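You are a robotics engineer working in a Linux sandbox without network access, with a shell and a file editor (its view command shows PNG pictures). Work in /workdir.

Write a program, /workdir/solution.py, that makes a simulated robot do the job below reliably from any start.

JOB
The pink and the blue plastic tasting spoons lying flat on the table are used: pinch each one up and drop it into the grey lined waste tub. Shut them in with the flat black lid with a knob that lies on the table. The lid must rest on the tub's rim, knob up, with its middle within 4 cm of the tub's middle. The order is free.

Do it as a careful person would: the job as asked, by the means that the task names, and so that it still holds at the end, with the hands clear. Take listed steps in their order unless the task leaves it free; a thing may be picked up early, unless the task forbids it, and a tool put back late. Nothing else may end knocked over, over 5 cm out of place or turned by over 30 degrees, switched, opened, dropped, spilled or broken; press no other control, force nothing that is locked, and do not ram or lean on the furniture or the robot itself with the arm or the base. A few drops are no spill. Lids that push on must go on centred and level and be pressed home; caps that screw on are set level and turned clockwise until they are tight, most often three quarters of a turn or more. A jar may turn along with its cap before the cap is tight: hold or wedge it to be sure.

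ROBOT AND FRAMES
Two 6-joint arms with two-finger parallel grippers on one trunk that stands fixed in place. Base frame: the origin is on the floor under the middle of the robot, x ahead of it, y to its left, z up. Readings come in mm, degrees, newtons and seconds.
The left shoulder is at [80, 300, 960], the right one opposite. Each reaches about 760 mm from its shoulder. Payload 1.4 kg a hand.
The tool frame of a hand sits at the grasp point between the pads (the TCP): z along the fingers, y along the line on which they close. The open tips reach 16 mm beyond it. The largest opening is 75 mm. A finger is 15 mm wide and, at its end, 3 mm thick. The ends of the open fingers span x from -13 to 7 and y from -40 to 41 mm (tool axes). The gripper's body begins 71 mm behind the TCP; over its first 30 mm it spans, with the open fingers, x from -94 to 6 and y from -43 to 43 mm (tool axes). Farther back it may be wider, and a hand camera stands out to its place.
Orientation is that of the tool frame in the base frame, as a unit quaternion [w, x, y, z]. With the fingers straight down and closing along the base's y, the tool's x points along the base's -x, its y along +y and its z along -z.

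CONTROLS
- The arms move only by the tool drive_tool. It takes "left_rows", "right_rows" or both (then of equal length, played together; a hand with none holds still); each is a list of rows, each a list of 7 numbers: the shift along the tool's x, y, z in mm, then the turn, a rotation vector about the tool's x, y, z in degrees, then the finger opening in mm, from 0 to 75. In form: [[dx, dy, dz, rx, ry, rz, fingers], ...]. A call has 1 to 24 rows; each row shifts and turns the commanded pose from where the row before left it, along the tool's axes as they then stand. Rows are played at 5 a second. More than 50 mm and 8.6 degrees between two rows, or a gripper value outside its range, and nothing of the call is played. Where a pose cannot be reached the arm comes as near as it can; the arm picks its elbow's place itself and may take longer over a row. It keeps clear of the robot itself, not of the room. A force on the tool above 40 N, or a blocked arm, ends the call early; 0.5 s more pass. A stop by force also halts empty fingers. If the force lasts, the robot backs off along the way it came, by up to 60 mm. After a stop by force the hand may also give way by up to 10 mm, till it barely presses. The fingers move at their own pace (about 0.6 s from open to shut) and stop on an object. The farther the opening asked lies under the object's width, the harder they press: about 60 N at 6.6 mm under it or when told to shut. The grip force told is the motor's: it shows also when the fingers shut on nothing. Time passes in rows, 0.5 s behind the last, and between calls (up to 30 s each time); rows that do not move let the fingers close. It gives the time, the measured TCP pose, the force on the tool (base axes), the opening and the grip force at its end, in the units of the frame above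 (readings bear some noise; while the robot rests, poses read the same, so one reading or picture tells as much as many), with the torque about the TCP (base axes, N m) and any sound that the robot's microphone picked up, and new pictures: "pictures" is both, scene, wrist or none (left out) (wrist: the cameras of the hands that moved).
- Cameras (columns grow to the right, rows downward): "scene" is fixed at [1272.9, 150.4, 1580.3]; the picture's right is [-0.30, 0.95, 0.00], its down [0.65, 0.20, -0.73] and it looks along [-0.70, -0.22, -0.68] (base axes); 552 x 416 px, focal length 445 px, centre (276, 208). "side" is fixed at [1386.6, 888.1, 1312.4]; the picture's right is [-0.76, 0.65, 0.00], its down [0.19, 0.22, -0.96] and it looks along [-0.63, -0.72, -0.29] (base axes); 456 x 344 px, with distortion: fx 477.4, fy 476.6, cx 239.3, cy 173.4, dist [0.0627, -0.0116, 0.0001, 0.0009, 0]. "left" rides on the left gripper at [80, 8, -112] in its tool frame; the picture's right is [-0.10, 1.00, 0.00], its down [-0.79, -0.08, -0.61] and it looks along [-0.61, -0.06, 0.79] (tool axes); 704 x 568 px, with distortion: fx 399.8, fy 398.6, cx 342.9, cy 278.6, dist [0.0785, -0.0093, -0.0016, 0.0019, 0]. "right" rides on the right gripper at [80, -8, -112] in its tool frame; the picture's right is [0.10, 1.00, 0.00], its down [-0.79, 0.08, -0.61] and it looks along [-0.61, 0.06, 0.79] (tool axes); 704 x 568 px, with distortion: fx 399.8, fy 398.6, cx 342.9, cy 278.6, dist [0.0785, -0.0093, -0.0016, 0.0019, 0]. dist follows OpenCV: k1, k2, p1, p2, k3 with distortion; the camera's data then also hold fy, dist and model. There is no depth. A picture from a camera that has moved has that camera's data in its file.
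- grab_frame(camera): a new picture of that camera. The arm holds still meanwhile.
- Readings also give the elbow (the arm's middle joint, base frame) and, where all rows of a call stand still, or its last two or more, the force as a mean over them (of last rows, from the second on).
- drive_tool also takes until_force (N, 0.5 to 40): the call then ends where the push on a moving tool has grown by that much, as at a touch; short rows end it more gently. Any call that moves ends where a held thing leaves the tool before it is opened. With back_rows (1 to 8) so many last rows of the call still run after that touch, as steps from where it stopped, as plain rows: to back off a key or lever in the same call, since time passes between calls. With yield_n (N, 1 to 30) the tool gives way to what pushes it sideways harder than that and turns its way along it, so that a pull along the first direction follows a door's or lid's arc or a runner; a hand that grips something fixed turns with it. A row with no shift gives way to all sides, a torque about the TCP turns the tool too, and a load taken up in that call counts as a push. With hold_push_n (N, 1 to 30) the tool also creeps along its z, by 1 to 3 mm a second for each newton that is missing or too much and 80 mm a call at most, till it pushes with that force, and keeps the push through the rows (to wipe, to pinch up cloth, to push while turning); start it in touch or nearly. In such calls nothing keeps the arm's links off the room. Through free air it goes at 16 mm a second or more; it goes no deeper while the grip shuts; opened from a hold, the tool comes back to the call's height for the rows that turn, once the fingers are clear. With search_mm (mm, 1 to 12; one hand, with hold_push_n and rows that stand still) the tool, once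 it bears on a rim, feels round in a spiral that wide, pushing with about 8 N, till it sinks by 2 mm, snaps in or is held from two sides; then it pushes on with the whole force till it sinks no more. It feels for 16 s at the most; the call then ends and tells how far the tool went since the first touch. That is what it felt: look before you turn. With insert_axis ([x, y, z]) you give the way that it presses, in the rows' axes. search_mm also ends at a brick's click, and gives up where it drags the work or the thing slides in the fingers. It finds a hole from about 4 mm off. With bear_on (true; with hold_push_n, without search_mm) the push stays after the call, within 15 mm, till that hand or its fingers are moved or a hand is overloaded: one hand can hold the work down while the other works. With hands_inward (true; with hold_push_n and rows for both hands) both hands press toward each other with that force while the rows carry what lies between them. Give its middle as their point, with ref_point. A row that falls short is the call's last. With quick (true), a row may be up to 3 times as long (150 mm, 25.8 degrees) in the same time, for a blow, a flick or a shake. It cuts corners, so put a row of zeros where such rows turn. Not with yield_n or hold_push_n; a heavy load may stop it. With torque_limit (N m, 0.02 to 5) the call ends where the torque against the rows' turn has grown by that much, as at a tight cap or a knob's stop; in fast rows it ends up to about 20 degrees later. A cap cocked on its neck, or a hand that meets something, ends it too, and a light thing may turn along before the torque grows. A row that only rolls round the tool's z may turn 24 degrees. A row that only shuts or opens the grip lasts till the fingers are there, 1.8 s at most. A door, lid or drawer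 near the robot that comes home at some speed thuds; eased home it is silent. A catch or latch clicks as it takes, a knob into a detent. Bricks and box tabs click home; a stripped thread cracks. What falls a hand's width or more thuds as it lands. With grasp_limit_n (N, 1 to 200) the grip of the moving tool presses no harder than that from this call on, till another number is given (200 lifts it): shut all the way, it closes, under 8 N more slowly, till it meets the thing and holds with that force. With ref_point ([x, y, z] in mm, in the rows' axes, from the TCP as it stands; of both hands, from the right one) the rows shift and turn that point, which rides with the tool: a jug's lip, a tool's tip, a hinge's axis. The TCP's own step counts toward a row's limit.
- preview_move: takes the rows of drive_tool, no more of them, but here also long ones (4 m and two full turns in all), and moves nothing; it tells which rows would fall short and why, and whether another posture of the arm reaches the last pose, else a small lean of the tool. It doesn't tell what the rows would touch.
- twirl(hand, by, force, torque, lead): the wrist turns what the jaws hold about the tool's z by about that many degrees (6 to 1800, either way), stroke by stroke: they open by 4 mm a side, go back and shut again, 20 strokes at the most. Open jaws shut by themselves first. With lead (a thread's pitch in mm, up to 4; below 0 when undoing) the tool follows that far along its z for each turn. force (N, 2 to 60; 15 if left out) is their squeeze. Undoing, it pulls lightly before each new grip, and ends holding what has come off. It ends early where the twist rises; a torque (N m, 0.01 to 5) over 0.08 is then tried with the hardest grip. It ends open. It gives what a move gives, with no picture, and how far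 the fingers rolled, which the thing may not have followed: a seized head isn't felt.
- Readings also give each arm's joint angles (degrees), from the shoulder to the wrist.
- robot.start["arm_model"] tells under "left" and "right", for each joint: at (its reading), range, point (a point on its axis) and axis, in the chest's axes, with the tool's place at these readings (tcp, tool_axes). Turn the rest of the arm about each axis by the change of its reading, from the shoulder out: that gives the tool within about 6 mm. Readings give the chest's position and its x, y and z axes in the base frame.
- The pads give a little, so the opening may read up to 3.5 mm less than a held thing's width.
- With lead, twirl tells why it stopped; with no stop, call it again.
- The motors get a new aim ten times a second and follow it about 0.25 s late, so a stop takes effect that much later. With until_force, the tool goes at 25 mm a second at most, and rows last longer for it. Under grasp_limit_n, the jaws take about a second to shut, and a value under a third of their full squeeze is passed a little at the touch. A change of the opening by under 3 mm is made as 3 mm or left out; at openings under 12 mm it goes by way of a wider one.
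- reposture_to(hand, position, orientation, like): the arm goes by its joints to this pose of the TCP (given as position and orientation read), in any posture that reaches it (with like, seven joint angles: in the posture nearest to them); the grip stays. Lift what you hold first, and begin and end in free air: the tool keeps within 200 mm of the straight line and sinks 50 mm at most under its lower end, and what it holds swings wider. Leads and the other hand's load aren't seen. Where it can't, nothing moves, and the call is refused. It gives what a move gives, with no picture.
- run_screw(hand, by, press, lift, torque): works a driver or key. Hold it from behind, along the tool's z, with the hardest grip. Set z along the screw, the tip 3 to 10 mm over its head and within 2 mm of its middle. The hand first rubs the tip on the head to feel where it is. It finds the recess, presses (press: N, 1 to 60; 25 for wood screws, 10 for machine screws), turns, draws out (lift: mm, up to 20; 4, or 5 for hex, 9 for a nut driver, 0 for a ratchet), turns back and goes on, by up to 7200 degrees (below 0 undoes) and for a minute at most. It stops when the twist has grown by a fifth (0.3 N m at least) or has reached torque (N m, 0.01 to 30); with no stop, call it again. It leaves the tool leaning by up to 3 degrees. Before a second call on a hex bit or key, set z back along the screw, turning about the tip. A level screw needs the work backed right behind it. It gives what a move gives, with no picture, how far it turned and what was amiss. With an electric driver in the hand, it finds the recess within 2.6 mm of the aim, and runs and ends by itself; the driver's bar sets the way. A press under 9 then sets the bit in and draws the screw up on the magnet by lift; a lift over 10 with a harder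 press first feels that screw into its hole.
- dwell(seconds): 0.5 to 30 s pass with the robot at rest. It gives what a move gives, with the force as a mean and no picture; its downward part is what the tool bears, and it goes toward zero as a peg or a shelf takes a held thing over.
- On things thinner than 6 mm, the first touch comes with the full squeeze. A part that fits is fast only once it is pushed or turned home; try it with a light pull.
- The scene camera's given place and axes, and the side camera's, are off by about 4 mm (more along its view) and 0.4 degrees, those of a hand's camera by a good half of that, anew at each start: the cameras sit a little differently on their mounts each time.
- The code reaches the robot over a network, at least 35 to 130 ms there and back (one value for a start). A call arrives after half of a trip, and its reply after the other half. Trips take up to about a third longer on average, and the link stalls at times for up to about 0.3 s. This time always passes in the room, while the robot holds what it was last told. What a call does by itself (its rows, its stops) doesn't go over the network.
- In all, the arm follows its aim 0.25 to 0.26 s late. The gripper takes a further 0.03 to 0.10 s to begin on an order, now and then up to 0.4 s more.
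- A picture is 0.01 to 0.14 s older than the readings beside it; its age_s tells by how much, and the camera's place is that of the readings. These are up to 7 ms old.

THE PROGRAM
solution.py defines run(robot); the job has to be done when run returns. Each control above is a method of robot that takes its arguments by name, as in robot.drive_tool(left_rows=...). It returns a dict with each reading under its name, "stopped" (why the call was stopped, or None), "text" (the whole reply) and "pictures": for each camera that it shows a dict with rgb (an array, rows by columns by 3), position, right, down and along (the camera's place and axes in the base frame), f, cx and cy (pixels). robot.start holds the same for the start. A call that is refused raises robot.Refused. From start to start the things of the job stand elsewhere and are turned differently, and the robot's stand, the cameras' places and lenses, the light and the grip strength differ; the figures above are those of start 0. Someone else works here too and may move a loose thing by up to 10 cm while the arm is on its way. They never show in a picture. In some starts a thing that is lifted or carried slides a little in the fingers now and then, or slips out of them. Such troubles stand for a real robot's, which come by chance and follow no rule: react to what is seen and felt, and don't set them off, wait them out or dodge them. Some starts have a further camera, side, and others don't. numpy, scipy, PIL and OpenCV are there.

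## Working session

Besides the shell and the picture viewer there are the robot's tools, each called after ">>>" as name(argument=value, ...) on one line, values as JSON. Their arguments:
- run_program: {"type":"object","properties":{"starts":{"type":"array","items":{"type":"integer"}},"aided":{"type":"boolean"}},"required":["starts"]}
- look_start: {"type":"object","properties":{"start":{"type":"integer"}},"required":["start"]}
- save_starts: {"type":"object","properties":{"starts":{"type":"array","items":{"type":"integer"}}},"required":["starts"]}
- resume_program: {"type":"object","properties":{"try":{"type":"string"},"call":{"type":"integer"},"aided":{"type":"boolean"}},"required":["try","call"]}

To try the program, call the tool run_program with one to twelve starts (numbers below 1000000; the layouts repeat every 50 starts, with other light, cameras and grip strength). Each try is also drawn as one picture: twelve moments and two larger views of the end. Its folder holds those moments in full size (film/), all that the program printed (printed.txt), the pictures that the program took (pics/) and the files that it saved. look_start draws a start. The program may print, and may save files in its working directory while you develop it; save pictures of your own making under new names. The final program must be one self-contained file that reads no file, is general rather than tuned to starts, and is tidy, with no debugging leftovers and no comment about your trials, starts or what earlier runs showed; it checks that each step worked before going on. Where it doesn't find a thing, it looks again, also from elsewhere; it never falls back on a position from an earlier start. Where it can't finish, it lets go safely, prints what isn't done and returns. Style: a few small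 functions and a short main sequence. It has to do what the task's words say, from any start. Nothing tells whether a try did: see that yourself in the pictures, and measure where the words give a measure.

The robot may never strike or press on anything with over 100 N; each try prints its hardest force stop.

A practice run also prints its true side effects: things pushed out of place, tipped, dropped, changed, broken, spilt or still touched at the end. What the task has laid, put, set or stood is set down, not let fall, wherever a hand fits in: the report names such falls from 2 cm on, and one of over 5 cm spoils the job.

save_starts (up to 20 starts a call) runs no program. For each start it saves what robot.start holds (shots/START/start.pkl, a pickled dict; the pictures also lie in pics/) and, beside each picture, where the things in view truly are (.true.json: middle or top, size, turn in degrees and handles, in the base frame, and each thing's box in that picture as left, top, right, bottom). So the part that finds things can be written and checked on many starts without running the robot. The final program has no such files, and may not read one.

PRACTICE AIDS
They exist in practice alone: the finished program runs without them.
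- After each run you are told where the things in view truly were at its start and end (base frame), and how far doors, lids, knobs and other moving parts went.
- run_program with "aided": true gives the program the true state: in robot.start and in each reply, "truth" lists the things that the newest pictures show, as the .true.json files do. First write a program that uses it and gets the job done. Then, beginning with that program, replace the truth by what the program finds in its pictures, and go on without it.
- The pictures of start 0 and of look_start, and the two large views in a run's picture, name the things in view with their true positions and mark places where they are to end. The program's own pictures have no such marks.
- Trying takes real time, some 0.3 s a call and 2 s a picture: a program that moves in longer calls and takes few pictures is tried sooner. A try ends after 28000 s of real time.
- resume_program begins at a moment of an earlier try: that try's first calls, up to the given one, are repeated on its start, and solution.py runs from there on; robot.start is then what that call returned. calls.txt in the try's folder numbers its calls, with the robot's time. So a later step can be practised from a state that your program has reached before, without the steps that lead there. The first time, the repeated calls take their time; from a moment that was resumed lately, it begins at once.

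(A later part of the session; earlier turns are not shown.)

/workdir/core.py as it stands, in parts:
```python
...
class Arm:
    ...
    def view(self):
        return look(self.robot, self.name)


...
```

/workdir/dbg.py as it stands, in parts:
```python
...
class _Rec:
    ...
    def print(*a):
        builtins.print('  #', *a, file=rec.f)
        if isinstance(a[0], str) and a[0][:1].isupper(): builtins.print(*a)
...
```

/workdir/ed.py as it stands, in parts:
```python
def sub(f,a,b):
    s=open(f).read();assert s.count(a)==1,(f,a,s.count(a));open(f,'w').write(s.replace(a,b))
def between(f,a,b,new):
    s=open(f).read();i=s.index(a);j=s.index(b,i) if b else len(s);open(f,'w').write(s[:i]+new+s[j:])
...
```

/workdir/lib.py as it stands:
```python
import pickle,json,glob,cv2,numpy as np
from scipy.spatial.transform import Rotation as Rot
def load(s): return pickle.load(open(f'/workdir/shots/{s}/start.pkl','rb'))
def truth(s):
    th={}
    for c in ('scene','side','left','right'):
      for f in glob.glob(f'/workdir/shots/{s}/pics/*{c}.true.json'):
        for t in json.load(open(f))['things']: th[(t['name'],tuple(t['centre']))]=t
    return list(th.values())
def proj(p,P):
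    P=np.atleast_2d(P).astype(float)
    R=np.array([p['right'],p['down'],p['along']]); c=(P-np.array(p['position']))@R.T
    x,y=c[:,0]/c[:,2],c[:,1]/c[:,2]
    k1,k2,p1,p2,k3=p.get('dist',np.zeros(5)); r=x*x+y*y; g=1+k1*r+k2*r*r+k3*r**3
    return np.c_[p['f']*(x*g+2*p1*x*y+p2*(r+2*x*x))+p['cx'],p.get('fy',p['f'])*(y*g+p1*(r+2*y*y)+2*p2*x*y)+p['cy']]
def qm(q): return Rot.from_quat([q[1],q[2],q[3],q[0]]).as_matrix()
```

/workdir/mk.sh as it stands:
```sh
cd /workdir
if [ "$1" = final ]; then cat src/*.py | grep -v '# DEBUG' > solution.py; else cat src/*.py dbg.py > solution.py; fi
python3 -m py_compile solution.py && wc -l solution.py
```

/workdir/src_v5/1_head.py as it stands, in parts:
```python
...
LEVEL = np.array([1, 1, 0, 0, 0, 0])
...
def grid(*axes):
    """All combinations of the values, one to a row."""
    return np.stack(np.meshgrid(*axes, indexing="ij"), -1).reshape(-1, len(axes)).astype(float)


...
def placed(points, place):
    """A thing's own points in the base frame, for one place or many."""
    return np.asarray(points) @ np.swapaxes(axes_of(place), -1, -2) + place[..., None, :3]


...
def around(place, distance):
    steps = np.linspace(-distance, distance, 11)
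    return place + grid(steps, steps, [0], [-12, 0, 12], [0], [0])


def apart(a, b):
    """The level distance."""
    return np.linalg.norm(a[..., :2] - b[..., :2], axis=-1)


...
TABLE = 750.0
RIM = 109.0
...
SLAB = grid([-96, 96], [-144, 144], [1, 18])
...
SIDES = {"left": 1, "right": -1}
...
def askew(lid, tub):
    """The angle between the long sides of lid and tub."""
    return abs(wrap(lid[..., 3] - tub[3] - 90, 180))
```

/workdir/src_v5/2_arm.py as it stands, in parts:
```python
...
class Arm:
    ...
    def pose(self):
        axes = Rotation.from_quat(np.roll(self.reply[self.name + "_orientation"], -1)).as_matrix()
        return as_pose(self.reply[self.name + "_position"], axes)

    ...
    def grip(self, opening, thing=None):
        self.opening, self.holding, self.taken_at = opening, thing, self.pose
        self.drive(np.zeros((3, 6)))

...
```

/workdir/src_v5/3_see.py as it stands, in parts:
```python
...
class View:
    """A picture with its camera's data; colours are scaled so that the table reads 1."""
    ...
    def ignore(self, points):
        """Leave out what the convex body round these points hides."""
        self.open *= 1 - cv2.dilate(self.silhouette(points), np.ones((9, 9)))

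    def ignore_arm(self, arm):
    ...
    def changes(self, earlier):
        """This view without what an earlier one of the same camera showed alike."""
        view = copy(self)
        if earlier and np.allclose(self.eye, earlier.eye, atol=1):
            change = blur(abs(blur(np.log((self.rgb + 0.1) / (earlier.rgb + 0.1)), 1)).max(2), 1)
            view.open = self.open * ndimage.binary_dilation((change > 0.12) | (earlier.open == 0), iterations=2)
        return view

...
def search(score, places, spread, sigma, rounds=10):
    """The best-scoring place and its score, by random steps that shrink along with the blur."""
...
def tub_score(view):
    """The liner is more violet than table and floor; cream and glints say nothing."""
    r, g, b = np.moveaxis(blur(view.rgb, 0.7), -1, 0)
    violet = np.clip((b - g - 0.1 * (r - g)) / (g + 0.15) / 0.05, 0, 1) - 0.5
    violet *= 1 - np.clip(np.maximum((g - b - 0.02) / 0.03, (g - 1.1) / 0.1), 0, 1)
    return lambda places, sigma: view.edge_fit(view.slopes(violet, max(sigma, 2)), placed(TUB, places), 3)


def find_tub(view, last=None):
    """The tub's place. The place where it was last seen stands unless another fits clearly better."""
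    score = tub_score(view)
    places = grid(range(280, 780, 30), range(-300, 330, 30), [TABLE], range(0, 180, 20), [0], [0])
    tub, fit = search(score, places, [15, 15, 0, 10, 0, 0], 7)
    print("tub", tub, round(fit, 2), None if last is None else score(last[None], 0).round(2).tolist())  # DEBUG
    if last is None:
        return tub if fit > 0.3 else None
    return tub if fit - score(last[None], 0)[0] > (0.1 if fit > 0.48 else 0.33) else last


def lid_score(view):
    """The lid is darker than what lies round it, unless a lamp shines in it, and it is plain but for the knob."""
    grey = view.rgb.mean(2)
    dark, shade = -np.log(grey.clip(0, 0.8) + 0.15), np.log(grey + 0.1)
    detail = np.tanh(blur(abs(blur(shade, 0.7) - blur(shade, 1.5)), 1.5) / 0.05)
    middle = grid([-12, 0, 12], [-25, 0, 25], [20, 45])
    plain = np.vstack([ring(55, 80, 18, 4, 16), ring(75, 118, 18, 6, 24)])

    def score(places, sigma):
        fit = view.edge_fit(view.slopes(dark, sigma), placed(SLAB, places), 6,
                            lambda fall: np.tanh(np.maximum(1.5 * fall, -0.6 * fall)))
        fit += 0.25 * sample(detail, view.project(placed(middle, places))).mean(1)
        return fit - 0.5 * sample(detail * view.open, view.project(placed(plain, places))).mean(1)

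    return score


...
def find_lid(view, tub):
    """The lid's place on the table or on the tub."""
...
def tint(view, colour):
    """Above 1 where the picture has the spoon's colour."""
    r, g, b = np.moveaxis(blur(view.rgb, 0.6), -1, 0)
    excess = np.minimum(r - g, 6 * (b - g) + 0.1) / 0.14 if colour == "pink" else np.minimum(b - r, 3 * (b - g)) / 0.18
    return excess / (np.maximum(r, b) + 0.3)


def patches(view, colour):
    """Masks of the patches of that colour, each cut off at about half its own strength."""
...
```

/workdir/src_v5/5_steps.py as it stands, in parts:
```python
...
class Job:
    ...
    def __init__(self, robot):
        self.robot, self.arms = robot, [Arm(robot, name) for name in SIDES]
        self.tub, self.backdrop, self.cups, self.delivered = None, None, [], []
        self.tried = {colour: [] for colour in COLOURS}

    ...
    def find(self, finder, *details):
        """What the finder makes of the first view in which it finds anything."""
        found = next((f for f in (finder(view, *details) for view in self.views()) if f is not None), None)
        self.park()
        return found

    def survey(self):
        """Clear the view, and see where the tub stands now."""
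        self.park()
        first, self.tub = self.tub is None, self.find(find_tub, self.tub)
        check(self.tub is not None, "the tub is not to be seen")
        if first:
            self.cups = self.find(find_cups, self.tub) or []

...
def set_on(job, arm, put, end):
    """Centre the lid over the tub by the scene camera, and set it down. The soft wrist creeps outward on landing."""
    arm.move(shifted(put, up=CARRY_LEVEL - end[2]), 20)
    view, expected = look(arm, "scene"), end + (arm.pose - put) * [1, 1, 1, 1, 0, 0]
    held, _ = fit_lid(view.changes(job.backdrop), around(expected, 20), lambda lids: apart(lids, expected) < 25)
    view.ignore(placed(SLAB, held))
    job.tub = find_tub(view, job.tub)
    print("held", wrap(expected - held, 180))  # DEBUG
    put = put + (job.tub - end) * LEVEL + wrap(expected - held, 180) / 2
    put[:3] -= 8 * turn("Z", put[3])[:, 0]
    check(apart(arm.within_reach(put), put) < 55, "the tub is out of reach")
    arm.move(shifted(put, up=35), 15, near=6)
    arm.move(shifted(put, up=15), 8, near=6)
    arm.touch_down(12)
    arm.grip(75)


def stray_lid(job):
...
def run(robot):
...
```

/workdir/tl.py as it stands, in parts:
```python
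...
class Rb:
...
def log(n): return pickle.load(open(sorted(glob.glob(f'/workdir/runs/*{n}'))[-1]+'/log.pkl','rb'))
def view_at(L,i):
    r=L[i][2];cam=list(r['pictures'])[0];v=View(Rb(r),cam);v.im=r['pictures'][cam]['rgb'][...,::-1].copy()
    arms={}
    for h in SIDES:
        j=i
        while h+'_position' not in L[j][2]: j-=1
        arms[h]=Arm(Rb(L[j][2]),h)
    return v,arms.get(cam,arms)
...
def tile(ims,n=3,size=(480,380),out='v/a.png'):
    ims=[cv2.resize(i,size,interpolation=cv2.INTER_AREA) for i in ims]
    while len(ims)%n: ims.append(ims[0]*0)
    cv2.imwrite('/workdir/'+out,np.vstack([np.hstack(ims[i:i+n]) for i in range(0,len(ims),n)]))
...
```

View /workdir/runs/029_start40/film.png

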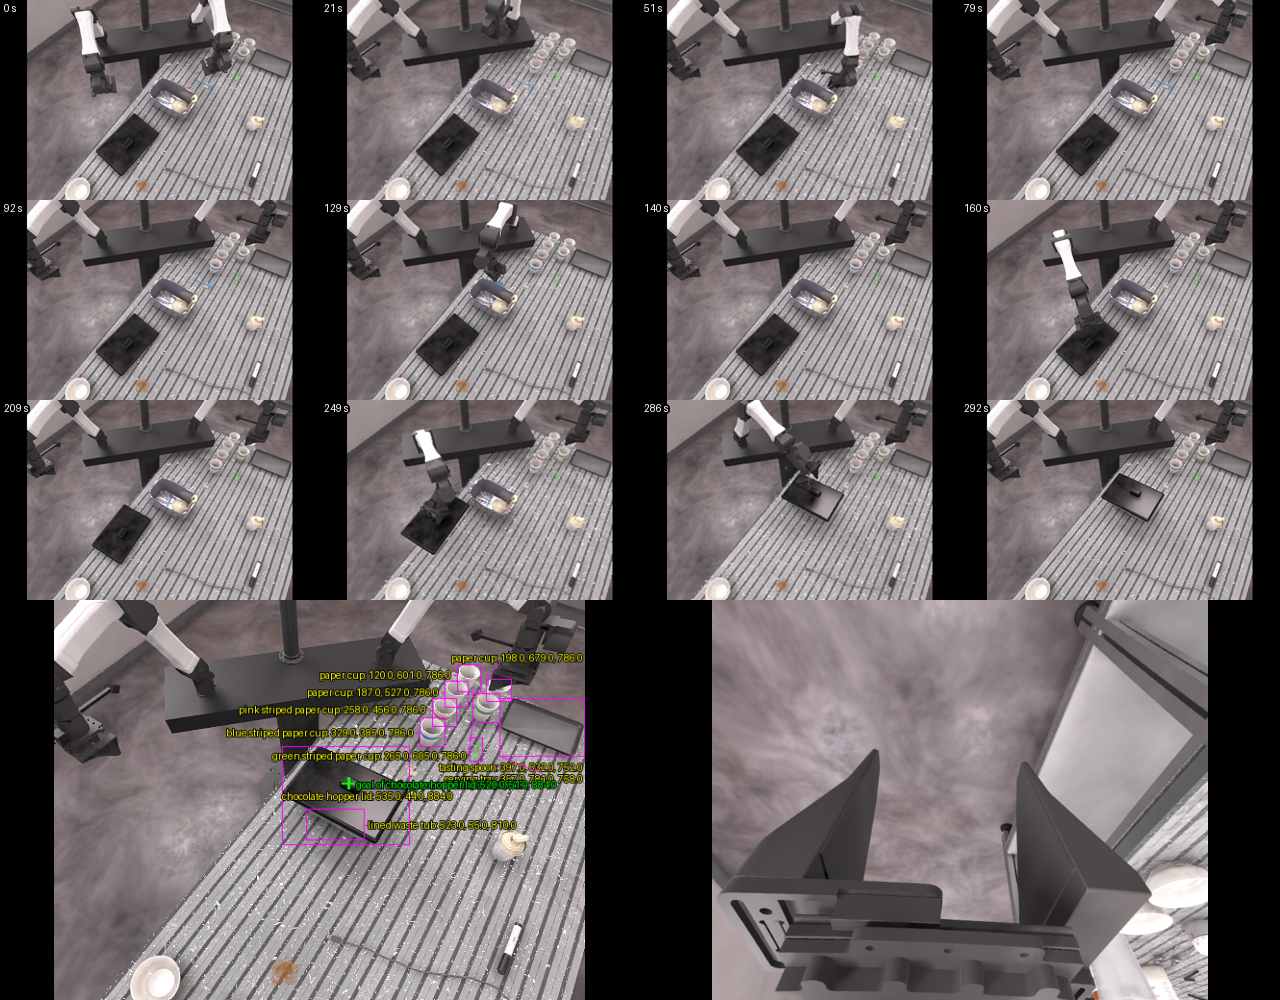

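View /workdir/runs/029_start43/film.png

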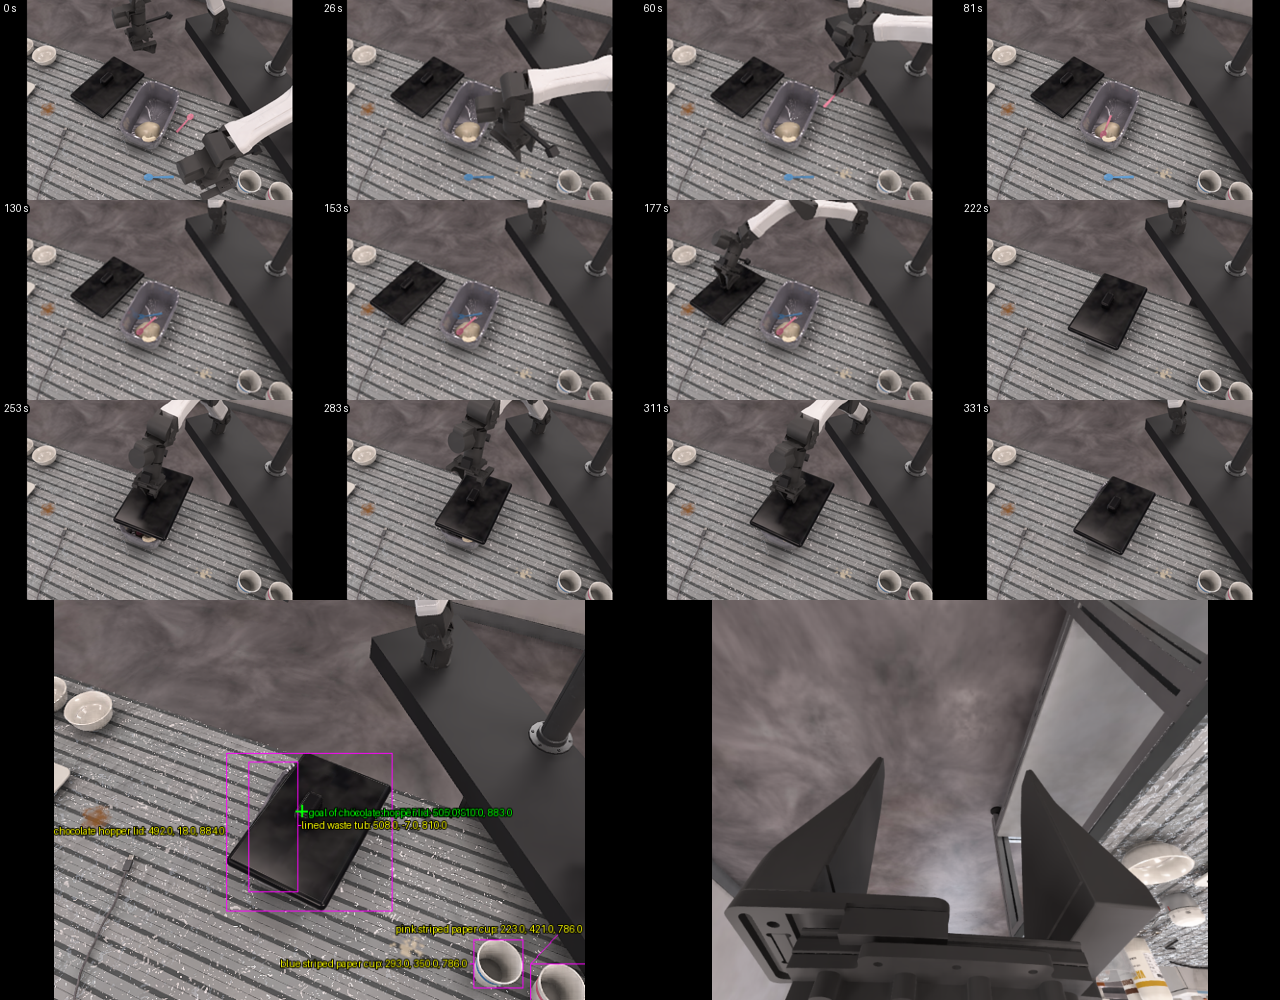

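```bash
cd /workdir && cat > t59.py <<'E'
import cv2,numpy as np,json
def crop(run,n,c,r=90):
    im=cv2.imread(f'runs/029_start{run}/pics/{n}.png');j=json.load(open(f'runs/029_start{run}/pics/000_scene.json'))
    A=np.array([j['right'],j['down'],j['along']]);l=A@(np.array(c)-j['position']);u,v=(l[:2]/l[2]*j['f']+[j['cx'],j['cy']]).astype(int)
    im=cv2.copyMakeBorder(im,r,r,r,r,0)[v:v+2*r,u:u+2*r];im=cv2.resize(im,(300,300),interpolation=cv2.INTER_CUBIC);cv2.putText(im,f'{run}:{n[:3]}',(4,18),0,.6,(0,255,255),2);return im
rows=[[crop(40,n+'_scene',[523,54,800],60) for n in('060','108')]+[crop(43,n+'_scene',[508,-7,850],110) for n in('165','206','246')],
[crop(45,n+'_scene',[540,160,780],110) for n in('012','020','036','094','150')],
[crop(45,n+'_scene',[540,160,780],110) for n in('184','215','246','281','319')]]
cv2.imwrite('v/a.png',np.vstack([np.hstack(r) for r in rows]))
E
head -c 400 runs/029_start40/pics/000_scene.json; python3 t59.py
```

```text
{"position": [1039.6, -136.7, 1734.4], "right": [0.2032, 0.9791, 0.0], "down": [0.8463, -0.1756, -0.5029], "along": [-0.4924, 0.1022, -0.8644], "f": 390.3, "cx": 276.0, "cy": 208.0, "age_s": 0.016}
```

View /workdir/v/a.png

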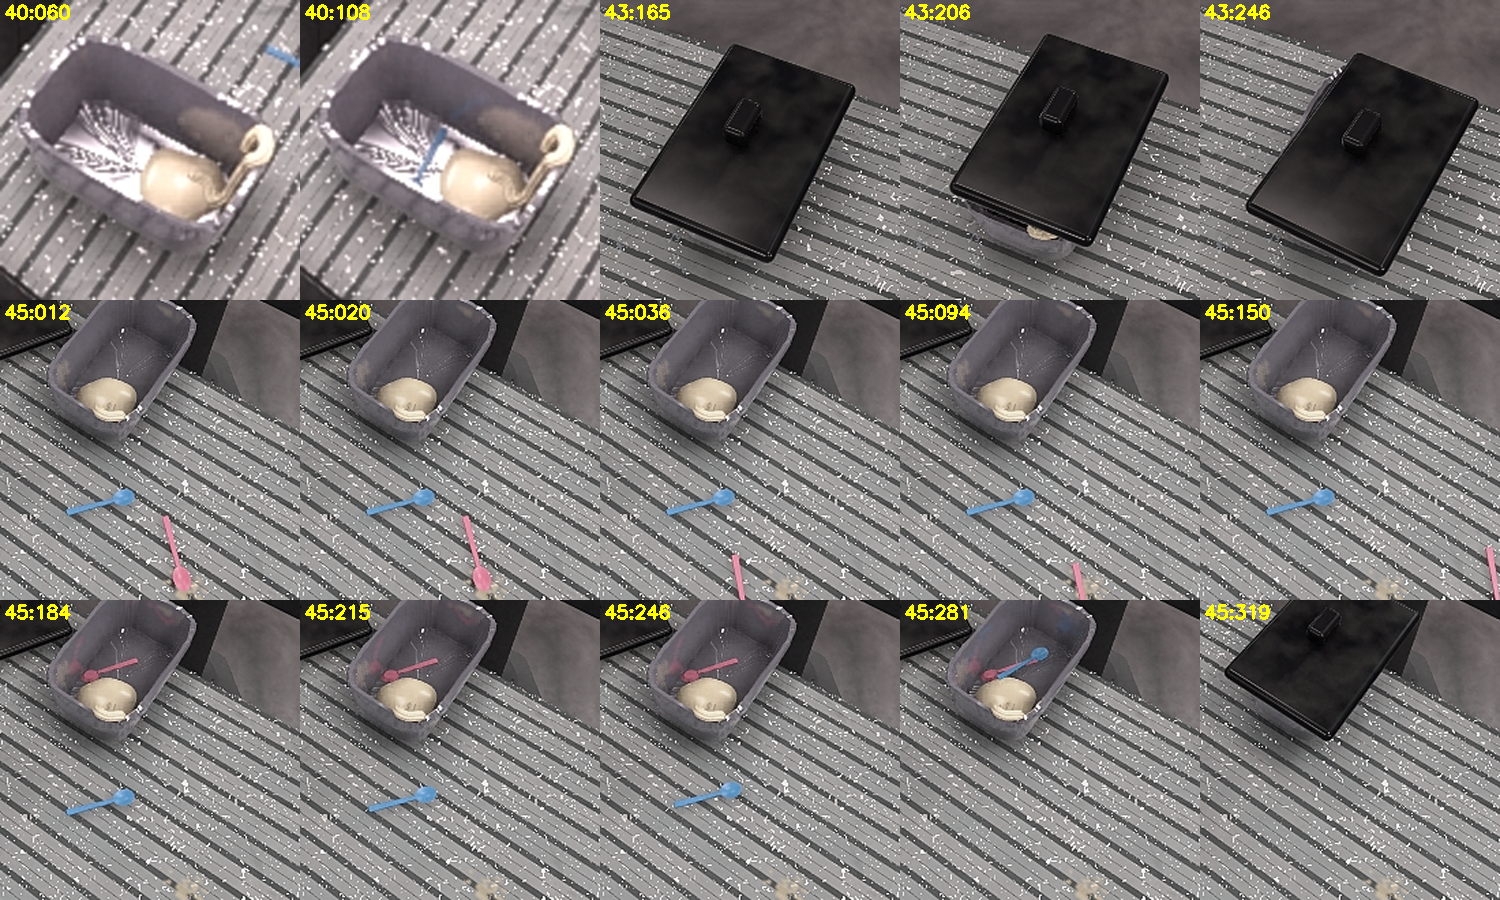

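```bash
cd /workdir && cat >> tl.py <<'E'

import json,os
def pview(run,n):
    d=sorted(glob.glob(f'/workdir/runs/*{run}'))[-1]+'/pics/';f=glob.glob(d+f'{n:03d}_*.png')[0];cam=f[:-4].split('_')[-1]
    j=json.load(open(f[:-4]+'.json' if os.path.exists(f[:-4]+'.json') else d+f'000_{cam}.json'));im=cv2.imread(f);j['rgb']=im[...,::-1]
    v=View(Rb({'pictures':{cam:j}}),cam);v.im=im.copy();return v
E
cat > t60.py <<'E'
from tl import *
tub=None;back=None
for n in (14,57,97,115,145,165,191,206,234,246):
    print(n,end=' ');v=pview('029_start43',n)
    if n in(145,191,234):
        lid=find_lid(v.changes(back),tub+[0,0,50,0,0,0]);v.ignore(placed(SLAB,lid))
    tub=find_tub(v,tub);print('   ->',tub)
    if n in(97,165,206,246):
        lid=find_lid(v.changes(back),tub);print('   LID',lid,apart(lid,tub),askew(lid,tub))
        if back is None: back=pview('029_start43',n);back.ignore(placed(SLAB*1.1,lid))
tile([pview('029_start40',n).im for n in (62,65,67)]+[pview('029_start45',n).im for n in (44,193,222)])
E
python3 t60.py
```

```text
14 tub [503.9 -12.3 750.   44.    0.    0. ] 0.7 None
   -> [503.9 -12.3 750.   44.    0.    0. ]
57 tub [503.8 -12.4 750.   44.1   0.    0. ] 0.69 [0.69]
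   -> [503.9 -12.3 750.   44.    0.    0. ]
97 tub [503.8 -12.7 750.   44.2   0.    0. ] 0.7 [0.7]
   -> [503.9 -12.3 750.   44.    0.    0. ]
lid [ 617.5 -258.5  750.   122.8    0.     0. ] 0.84 [14.3  6.6]
lid [ 508.7 -118.1  859.   102.     0.     0. ] 0.24 [16.4 13.8]
   LID [ 617.5 -258.5  750.   122.8    0.     0. ] 271.17277843049374 11.12904912605913
115 tub [504.  -12.1 750.   44.    0.    0. ] 0.69 [0.69]
   -> [503.9 -12.3 750.   44.    0.    0. ]
145 lid [354.9  70.7 750.  314.7   0.    0. ] 0.36 [ 9.4 11. ]
lid [500.7 -15.6 909.  134.6   0.    0. ] 0.71 [14.2  8.3]
tub [506.9  -6.9 750.   48.6   0.    0. ] 0.12 [0.08]
   -> [503.9 -12.3 750.   44.    0.    0. ]
165 tub [483.2 -18.9 750.   44.3   0.    0. ] 0.26 [-0.08]
   -> [483.2 -18.9 750.   44.3   0.    0. ]
lid [345.   77.6 750.  313.7   0.    0. ] 0.39 [ 9.1 11.1]
lid [504.8 -10.9 859.  133.5   0.    0. ] 0.78 [8.8 4.3]
   LID [504.8 -10.9 859.  133.5   0.    0. ] 23.083542650365366 0.7982600131891786
191 lid [395.9 138.8 750.  315.4   0.    0. ] 0.32 [ 8.7 10.7]
lid [482.2 -15.1 909.  135.7   0.    0. ] 0.6 [13.3  8.4]
tub [508.2  -9.3 750.   48.6   0.    0. ] 0.15 [-0.05]
   -> [483.2 -18.9 750.   44.3   0.    0. ]
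206 tub [500.6  14.  750.   40.8   0.    0. ] 0.27 [-0.15]
   -> [500.6  14.  750.   40.8   0.    0. ]
lid [308.9  59.5 750.  314.4   0.    0. ] 0.36 [ 9.3 11.2]
lid [485.8 -13.9 859.  134.1   0.    0. ] 0.84 [10.4  3.8]
   LID [485.8 -13.9 859.  134.1   0.    0. ] 31.598206627562693 3.2392103098821963
234 lid [299.1  53.7 750.  311.1   0.    0. ] 0.33 [10.2 11. ]
lid [491.3   4.7 909.  131.5   0.    0. ] 0.66 [11.7  8.2]
tub [567.9 -12.9 750.  125.8   0.    0. ] 0.11 [0.05]
   -> [500.6  14.  750.   40.8   0.    0. ]
246 tub [487.1  25.4 750.   40.6   0.    0. ] 0.28 [-0.02]
   -> [500.6  14.  750.   40.8   0.    0. ]
lid [321.6 101.4 750.  310.2   0.    0. ] 0.35 [ 9.7 11.2]
lid [488.2  12.4 859.  130.9   0.    0. ] 0.73 [8.5 4.1]
   LID [488.2  12.4 859.  130.9   0.    0. ] 12.475755684749227 0.017428178730170885
```

View /workdir/v/a.png

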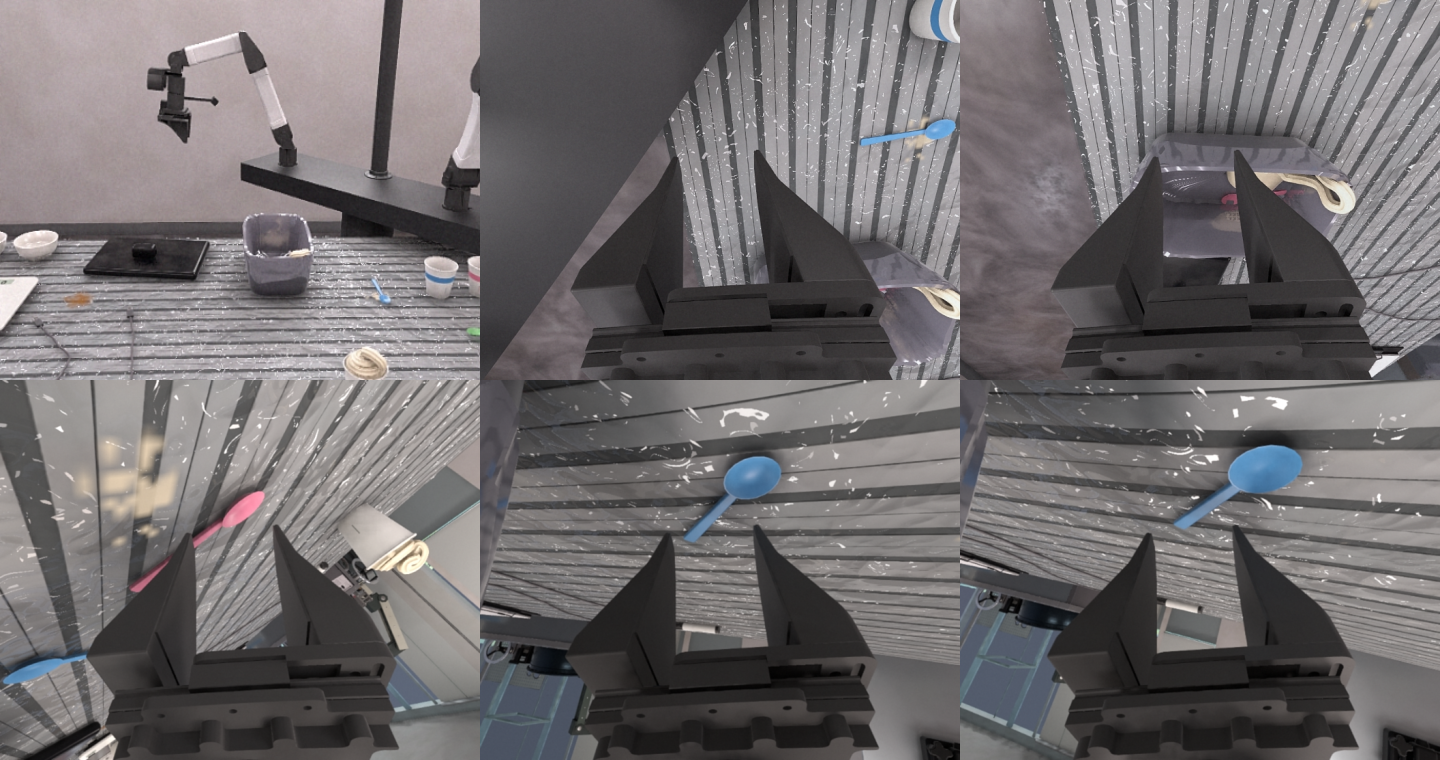

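```bash
cd /workdir && cat > t61.py <<'E'
from tl import *
import multiprocessing as mp
def fits(v,last):
    score=tub_score(v)
    places = grid(range(280, 780, 30), range(-300, 330, 30), [TABLE], range(0, 180, 20), [0], [0])
    tub, fit = search(score, places, [15, 15, 0, 10, 0, 0], 7)
    return tub,fit,(score(last[None],0)[0] if last is not None else 0)
def job(run):
    L=pickle.load(open(run+'/log.pkl','rb'));o=[]
    idx=[i for i,(n,k,r) in enumerate(L) if k.get('camera')=='scene' and r.get('truth')]
    def lidz(i):
        t=[t for t in L[i][2]['truth'] if 'lid' in t['name']];return t[0]['centre'][2] if t else 0
    on=[i for i in idx if 878<lidz(i)<888];up=[i for i in idx if lidz(i)>895]
    if not on or not up: return o
    def parked(i):
        a=view_at(L,i)[1];return all(abs(a[h].pose[1])>520 for h in SIDES)
    op=[i for i in idx if i<up[0] and parked(i)][-1]
    tub,f0,_=fits(view_at(L,op)[0],None)
    lid=tub+[0,0,RIM,90,0,0]
    for name,m in (('raw',0),('ign',1.15)):
        v=view_at(L,on[-1])[0]
        if m: v.ignore(placed(SLAB*m,lid))
        t,f,l=fits(v,tub);o.append((name,run[-12:],f,l,apart(t,tub)))
    v,a=view_at(L,up[0]);arm=min(a.values(),key=lambda a:apart(a.pose,tub));v.ignore_arm(arm);v.ignore(placed(SLAB*1.05,lid+[0,0,50,0,0,0]));t,f,l=fits(v,tub);o.append(('held',run[-12:],f,l,apart(t,tub)))
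    rng=np.random.default_rng(len(L))
    for d in (45,90):
        ang=rng.uniform(0,6.3);s=np.r_[d*np.cos(ang),d*np.sin(ang),0,0,0,0]
        v=view_at(L,op)[0];v.ignore(placed(SLAB*1.15,lid+s));t,f,l=fits(v,tub+s);o.append((f'moved{d}',run[-12:],f,l,apart(t,tub)))
    return o
if __name__=='__main__':
    runs=sorted(glob.glob('runs/01[5-9]_*')+glob.glob('runs/02[0128]_*'));runs=[r for r in runs if os.path.exists(r+'/log.pkl')]
    R=sum(mp.Pool(2).map(job,runs),[]);pickle.dump(R,open('t61.pkl','wb'))
    np.set_printoptions(precision=2)
    for n in ('raw','ign','held','moved45','moved90'):
        A=np.array([r[2:] for r in R if r[0]==n]);q=[0,5,25,50,75,95,100]
        print(n,len(A),'gain',np.percentile(A[:,0]-A[:,1],q),'err',np.percentile(A[:,2],q).round())
E
timeout 570 python3 t61.py; sh mk.sh
```

```text
raw 54 gain [0.   0.01 0.04 0.06 0.1  0.19 0.31] err [  1.   2.   5.   8.  15.  97. 165.]
ign 54 gain [0.   0.01 0.01 0.06 0.14 0.2  0.24] err [  1.   2.   7. 222. 365. 600. 810.]
held 54 gain [0.   0.   0.01 0.02 0.03 0.05 0.06] err [ 1.  1.  3.  5.  8. 50. 65.]
moved45 54 gain [0.14 0.14 0.18 0.22 0.25 0.31 0.38] err [  1.   2.   5. 266. 327. 384. 519.]
moved90 54 gain [0.15 0.19 0.24 0.27 0.31 0.39 0.49] err [  1.   2.   4.   6. 303. 394. 530.]
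1005 solution.py
```

>>> run_program(starts=[45,95], aided=true)

```text
start 45: the program ran to its end; ended at 341 s after 212 calls; force stops 0; side effects: none; picture: runs/030_start45/film.png
truly, at the start (base frame, mm): tasting spoon middle [633.0, 260.0, 752.0], turned 44.0 degrees; lined waste tub middle [436.0, 39.0, 810.0], turned 0.0 degrees; tasting spoon middle [635.0, 132.0, 752.0], turned 140.0 degrees; chocolate hopper lid middle [472.0, -236.0, 774.0], turned 59.0 degrees; sundae bowl middle [440.0, -570.0, 773.0], turned -90.0 degrees; blue striped paper cup middle [655.0, 440.0, 786.0], turned 60.0 degrees; data lead plug middle [728.0, -265.0, 753.0], turned -165.0 degrees; pink striped paper cup middle [655.0, 540.0, 786.0], turned 10.0 degrees; data lead plug middle [756.0, -452.0, 753.0], turned -140.0 degrees; kitchen scale tare button middle [614.0, -645.0, 769.0], slid to -0.0 (shut 0.0, open 2.0); sundae bowl middle [440.0, -705.0, 773.0], turned -90.0 degrees; kitchen scale middle [700.0, -590.0, 759.0], turned -90.0 degrees; paper cup middle [655.0, 640.0, 786.0], turned -40.0 degrees
truly, at the end (base frame, mm): tasting spoon middle [421.0, 29.0, 756.0], turned -51.0 degrees; lined waste tub middle [436.0, 39.0, 810.0], turned 0.0 degrees; tasting spoon middle [585.0, 119.0, 752.0], turned 139.0 degrees; chocolate hopper lid middle [472.0, -236.0, 774.0], turned 59.0 degrees; sundae bowl middle [440.0, -570.0, 773.0], turned -90.0 degrees; sundae bowl middle [440.0, -705.0, 773.0], turned -90.0 degrees; kitchen scale tare button middle [614.0, -645.0, 769.0], slid to -0.0 (shut 0.0, open 2.0); blue striped paper cup middle [655.0, 440.0, 786.0], turned 60.0 degrees; measuring jug middle [470.0, -910.0, 822.0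], turned -70.0 degrees; dial middle [630.0, -770.0, 798.0], turned to 0.0 degrees (shut 0.0, open 355.0); kitchen timer middle [630.0, -770.0, 767.0], turned -90.0 degrees; kitchen scale middle [700.0, -590.0, 759.0], turned -90.0 degrees
truly, parts that move: kitchen scale tare button slides from 0 (shut) to 2 (open) mm: -0 at the start, -0 to -0 on the way, -0 at the end; dial turns from 0 (shut) to 355 (open) degrees: 0 at the start, 0 to 0 on the way, 0 at the end
Trouble: the pink spoon is not where it was seen
Pinch pink left [-10.   0.   0.  16.] 6.3
Slide blue left [ -36. -150.  -18.   36.] [0. 0.]
Slide blue left [ -10. -150.  -12.   30.] [  0. -20.]
Slide blue left [ -36. -150.  -30.   30.] [-20.   0.]
Trouble: the blue spoon is not where it was seen
Trouble: the blue spoon is not where it was seen
Trouble: the blue spoon is not where it was seen
Trouble: the blue spoon is not where it was seen
Trouble: the blue spoon is not where it was seen
Not done: the blue spoon is not in the tub.
Not done: the tub is not shut.
calls 213

start 95: the program ran to its end; ended at 201 s after 135 calls; force stops 0; side effects: none; picture: runs/030_start95/film.png
truly, at the start (base frame, mm): tasting spoon middle [633.0, 260.0, 752.0], turned 44.0 degrees; lined waste tub middle [436.0, 39.0, 810.0], turned 0.0 degrees; tasting spoon middle [635.0, 132.0, 752.0], turned 140.0 degrees; chocolate hopper lid middle [472.0, -236.0, 774.0], turned 59.0 degrees; sundae bowl middle [440.0, -570.0, 773.0], turned -90.0 degrees; blue striped paper cup middle [655.0, 440.0, 786.0], turned 60.0 degrees; data lead plug middle [728.0, -265.0, 753.0], turned -165.0 degrees; pink striped paper cup middle [655.0, 540.0, 786.0], turned 10.0 degrees; data lead plug middle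 [756.0, -452.0, 753.0], turned -140.0 degrees; sundae bowl middle [440.0, -705.0, 773.0], turned -90.0 degrees; kitchen scale middle [700.0, -590.0, 759.0], turned -90.0 degrees; paper cup middle [655.0, 640.0, 786.0], turned -40.0 degrees
truly, at the end (base frame, mm): tasting spoon middle [415.0, 37.0, 756.0], turned -45.0 degrees; lined waste tub middle [436.0, 39.0, 810.0], turned 0.0 degrees; tasting spoon middle [415.0, 49.0, 764.0], turned -171.0 degrees; chocolate hopper lid middle [427.0, 27.0, 883.0], turned 89.0 degrees; sundae bowl middle [440.0, -570.0, 773.0], turned -90.0 degrees; sundae bowl middle [440.0, -705.0, 773.0], turned -90.0 degrees; kitchen scale tare button middle [614.0, -645.0, 769.0], slid to -0.0 (shut 0.0, open 2.0); measuring jug middle [470.0, -910.0, 822.0], turned -70.0 degrees; blue striped paper cup middle [655.0, 440.0, 786.0], turned 60.0 degrees; dial middle [630.0, -770.0, 798.0], turned to 0.0 degrees (shut 0.0, open 355.0); kitchen timer middle [630.0, -770.0, 767.0], turned -90.0 degrees; kitchen scale middle [700.0, -590.0, 759.0], turned -90.0 degrees
truly, parts that move: dial turns from 0 (shut) to 355 (open) degrees: 0 at the start, 0 to 0 on the way, 0 at the end; kitchen scale tare button slides from 0 (shut) to 2 (open) mm: -0 at the start, -0 to -0 on the way, -0 at the end
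Pinch pink left [-10.  -7.  -3.  24.] 6.6
Pinch blue left [-10. 173.   0.  36.] 6.6
Carry right 0 [-90.  -0.  20.] 0
Knob right 31.7 [4.3 0.7 4.8] 0.78
Done: both spoons are in the tub and the lid is on it.
calls 136
```

```bash
cd /workdir && grep -E "choice|Slide|Trouble|TRUE|Pinch|spoon blue|grab_frame left" runs/030_start45/trace.txt | cut -c1-130 | sed -n '12,75p'
```

```text
54 grab_frame scene TRUE spoon [435.0, 48.0, 956.0] 3.0 0;
59 grab_frame scene TRUE spoon [421.0, 29.0, 756.0] -51.0 0;
  # spoon blue 0.93 [645.6 138.3 750.  139.7  -0.   -0. ]
  # choice [np.float64(13.0), np.float64(8.6)] [350.   0. 750.   0.   0.   0.]
66 grab_frame left
  # spoon blue 0.96 [636.8 131.5 747.  137.2  -0.4  -0. ]
68 grab_frame left
  # spoon blue 0.96 [637.8 130.8 747.  137.1   0.   -0.2]
  # Slide blue left [ -36. -150.  -18.   36.] [0. 0.]
75 grab_frame left
82 grab_frame left
92 grab_frame scene TRUE spoon [622.0, 134.0, 752.0] 139.0 0;
  # spoon blue 0.9 [633.3 140.  750.  138.8  -0.   -0. ]
  # choice [np.float64(11.8), np.float64(11.5)] [350.   0. 750.   0.   0.   0.]
97 grab_frame left
  # spoon blue 0.96 [622.4 133.5 747.5 137.    0.    0. ]
99 grab_frame left
  # spoon blue 0.95 [624.3 133.  746.2 136.8   0.1  -0.4]
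  # Slide blue left [ -10. -150.  -12.   30.] [  0. -20.]
106 grab_frame left
114 grab_frame left
124 grab_frame scene TRUE spoon [612.0, 116.0, 752.0] 139.0 0;
  # spoon blue 0.92 [623.1 122.1 750.  138.   -0.   -0. ]
  # choice [np.float64(13.9), np.float64(11.8)] [350.   0. 750.   0.   0.   0.]
129 grab_frame left
  # spoon blue 0.97 [612.  115.8 749.7 136.3   1.6   0. ]
131 grab_frame left
  # spoon blue 0.97 [612.7 115.5 749.1 136.4  -0.1  -0.4]
  # Slide blue left [ -36. -150.  -30.   30.] [-20.   0.]
138 grab_frame left
146 grab_frame left
155 grab_frame scene TRUE spoon [585.0, 119.0, 752.0] 139.0 0;
  # spoon blue 0.92 [596.6 125.2 750.  138.2  -0.   -0. ]
  # choice [np.float64(27.2), np.float64(16.8)] [350.   0. 750.   0.   0.   0.]
160 grab_frame left
  # spoon blue 0.35 [598.4 137.1 719.7 146.5  12.8  -9.8]
  # Trouble: the blue spoon is not where it was seen
  # spoon blue 0.92 [596.6 125.3 750.  138.2  -0.   -0. ]
  # choice [np.float64(27.2), np.float64(16.8)] [350.   0. 750.   0.   0.   0.]
171 grab_frame left
  # spoon blue 0.31 [600.9 140.1 713.7 147.9  15.3  -9.7]
  # Trouble: the blue spoon is not where it was seen
  # spoon blue 0.92 [596.6 125.3 750.  138.2  -0.   -0. ]
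  # choice [np.float64(27.2), np.float64(16.8)] [350.   0. 750.   0.   0.   0.]
182 grab_frame left
  # spoon blue 0 None
  # Trouble: the blue spoon is not where it was seen
  # spoon blue 0.92 [596.6 125.3 750.  138.2  -0.   -0. ]
  # choice [np.float64(27.2), np.float64(16.8)] [350.   0. 750.   0.   0.   0.]
194 grab_frame left
  # spoon blue 0.3 [601.1 140.5 714.  147.3  15.2 -10.3]
  # Trouble: the blue spoon is not where it was seen
  # spoon blue 0.92 [596.6 125.3 750.  138.2  -0.   -0. ]
  # choice [np.float64(27.2), np.float64(16.8)] [350.   0. 750.   0.   0.   0.]
205 grab_frame left
  # spoon blue 0.31 [600.  140.2 714.  146.8  15.6 -10.7]
  # Trouble: the blue spoon is not where it was seen
  # spoon blue 0.9 [596.6 125.3 750.  138.2  -0.   -0. ]
```

```bash
cd /workdir && cat > t62.py <<'E'
from tl import *
L=log('030_start45');ims=[]
for i in (155,160,182):
    v,a=view_at(L,i);ims.append(v.im.copy())
for i in (155,160,182):
    v,a=view_at(L,i)
    im=cv2.applyColorMap((tint(v,'blue').clip(0,3)*85).astype(np.uint8),cv2.COLORMAP_JET)
    for p in patches(v,'blue'): im[p&~ndimage.binary_erosion(p)]=255
    ims.append(im)
tile(ims)
E
python3 t62.py
```

```text
(no output)
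```

View /workdir/v/a.png

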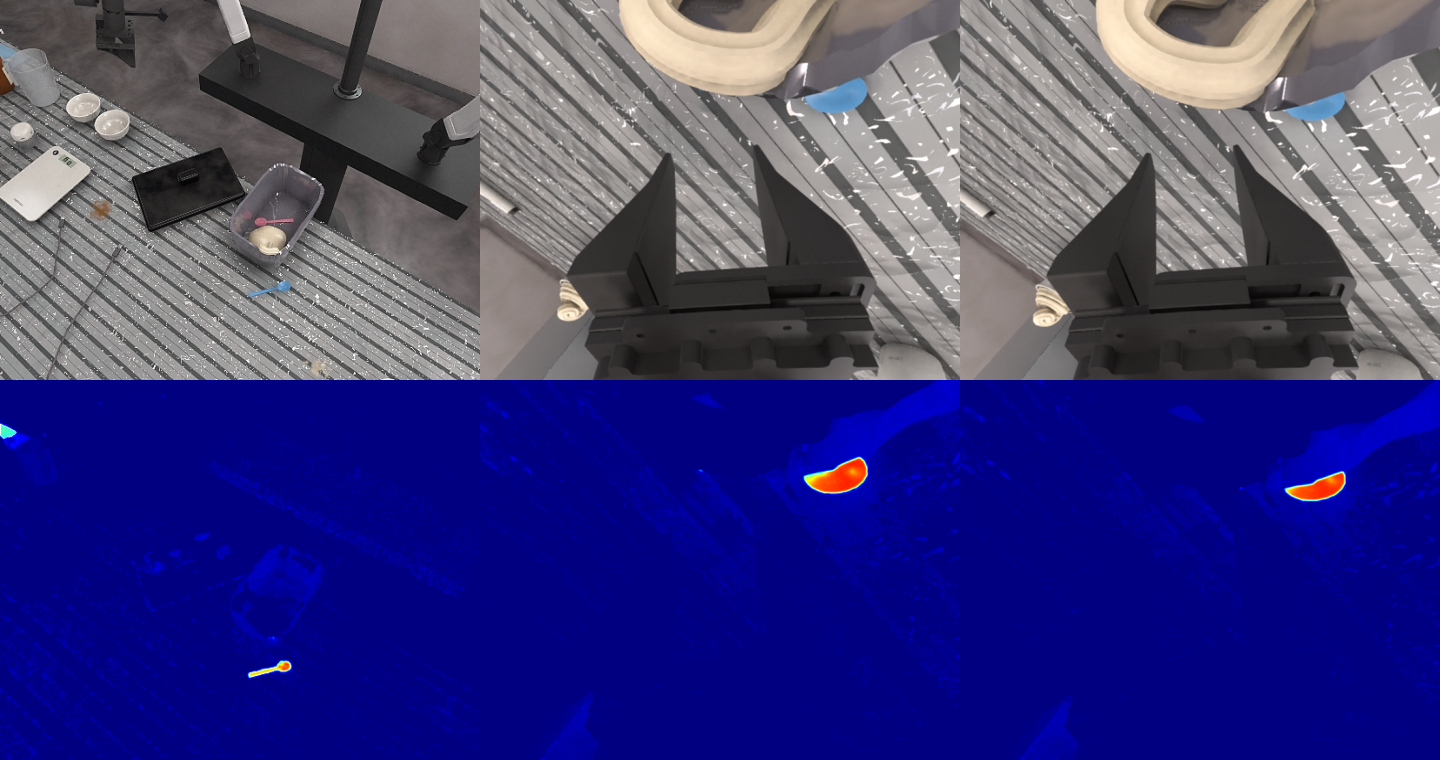

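```bash
cd /workdir && python3 - <<'E'
s=open('t61.py').read()
s=s.replace("    tub, fit = search(score, places,","    if last is not None: places=around(last,110)\n    tub, fit = search(score, places,")
s=s.replace("(('raw',0),('ign',1.15))","(('raw',1.05),('ign',1.15))")
s=s.replace("    rng=np","""    dr=[i for i in idx if any('spoon' in t['name'] and t['centre'][2]>880 for t in L[i][2]['truth'])]
    if dr:
        v,a=view_at(L,dr[-1]);arm=min(a.values(),key=lambda a:apart(a.pose,tub));v.ignore_arm(arm)
        t,f,l=fits(v,tub);o.append(('drop',run[-12:],f,l,apart(t,tub)))
        t,f,l=fits(v,tub+[30,30,0,0,0,0]);o.append(('dropmoved',run[-12:],f,l,apart(t,tub)))
    rng=np""")
s=s.replace("'moved45','moved90')","'moved45','moved90','drop','dropmoved')")
open('t61.py','w').write(s)
E
timeout 570 python3 t61.py
```

```text
raw 54 gain [0.   0.01 0.01 0.02 0.03 0.07 0.11] err [  1.   2.   4.   7.  11. 111. 250.]
ign 54 gain [0.   0.01 0.01 0.04 0.05 0.08 0.16] err [  1.   3.   4.  16. 113. 190. 288.]
held 54 gain [0.   0.   0.01 0.02 0.03 0.05 0.06] err [ 1.  1.  3.  4.  6. 19. 35.]
moved45 54 gain [0.04 0.07 0.13 0.19 0.21 0.27 0.33] err [  1.   2.   3.  14. 259. 351. 367.]
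moved90 54 gain [0.06 0.08 0.18 0.25 0.31 0.39 0.49] err [ 1.  2.  3.  5.  9. 21. 33.]
drop 54 gain [0.   0.   0.   0.01 0.01 0.02 0.03] err [0. 0. 1. 1. 2. 3. 4.]
dropmoved 54 gain [0.11 0.25 0.32 0.35 0.39 0.56 0.72] err [0. 0. 1. 1. 2. 3. 4.]
```

```bash
cd /workdir && python3 - <<'E'
from ed import *
between(S,"def find_tub(","def lid_score(",'''def find_tub(view, last=None, lid=None):
    """The tub's place, perhaps under a lid. Its last place stands unless another nearby fits clearly better."""
    if lid is not None:
        view.ignore(placed(SLAB * 1.05, lid))
    score = tub_score(view)
    anywhere = grid(range(280, 780, 30), range(-300, 330, 30), [TABLE], range(0, 180, 20), [0], [0])
    tub, fit = search(score, anywhere if last is None else around(last, 130), [15, 15, 0, 10, 0, 0], 7)
    print("tub", tub, round(fit, 2), None if last is None else score(last[None], 0).round(2).tolist())  # DEBUG
    if last is None:
        return tub if fit > 0.3 else None
    return tub if fit - score(last[None], 0)[0] > (0.1 if fit > 0.48 else 0.19) else last


''')
sub(T,"self.tub, self.backdrop, self.cups, self.delivered = None, None, [], []","self.tub, self.lid_set_at, self.backdrop, self.cups, self.delivered = None, None, None, [], []")
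sub(T,"self.find(find_tub, self.tub)","self.find(find_tub, self.tub, self.lid_set_at)")
sub(T,"""    view.ignore(placed(SLAB, held))
    job.tub = find_tub(view, job.tub)
""","""    job.tub = find_tub(view, job.tub, held)
""")
sub(T,"""    arm.grip(75)
""","""    arm.grip(75)
    job.lid_set_at = end + (job.tub - end) * LEVEL
""")
E
cat ed.py; grep -n "def find_tub" -A16 src/3_see.py | tail -6; cat > t60.py <<'E'
from tl import *
tub=None
for n in (14,57,165,206,246):
    print(n,end=' ');v=pview('029_start43',n)
    tub=find_tub(v,tub,None if n<100 else tub+[0,0,RIM,90,0,0]);print('   ->',tub)
E
python3 t60.py
```

```text
def sub(f,a,b):
    s=open(f).read();assert s.count(a)==1,(f,a,s.count(a));open(f,'w').write(s.replace(a,b))
def between(f,a,b,new):
    s=open(f).read();i=s.index(a);j=s.index(b,i) if b else len(s);open(f,'w').write(s[:i]+new+s[j:])
H,A,S,P,T=[f'/workdir/src/{n}.py' for n in ('1_head','2_arm','3_see','4_plan','5_steps')]
139-
140-
141-def lid_score(view):
142-    """The lid is darker than what lies round it, unless a lamp shines in it, and it is plain but for the knob."""
143-    grey = view.rgb.mean(2)
144-    dark, shade = -np.log(grey.clip(0, 0.8) + 0.15), np.log(grey + 0.1)
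14 tub [503.9 -12.3 750.   44.    0.    0. ] 0.7 None
   -> [503.9 -12.3 750.   44.    0.    0. ]
57 tub [503.8 -12.4 750.   44.1   0.    0. ] 0.69 [0.69]
   -> [503.9 -12.3 750.   44.    0.    0. ]
165 tub [239.5 280.  750.   83.9   0.    0. ] 0.14 [0.0]
   -> [503.9 -12.3 750.   44.    0.    0. ]
206 tub [ 800.7 -133.4  750.    95.6    0.     0. ] 0.08 [0.0]
   -> [503.9 -12.3 750.   44.    0.    0. ]
246 tub [480.1  18.3 750.   39.4   0.    0. ] 0.2 [-0.0]
   -> [480.1  18.3 750.   39.4   0.    0. ]
```

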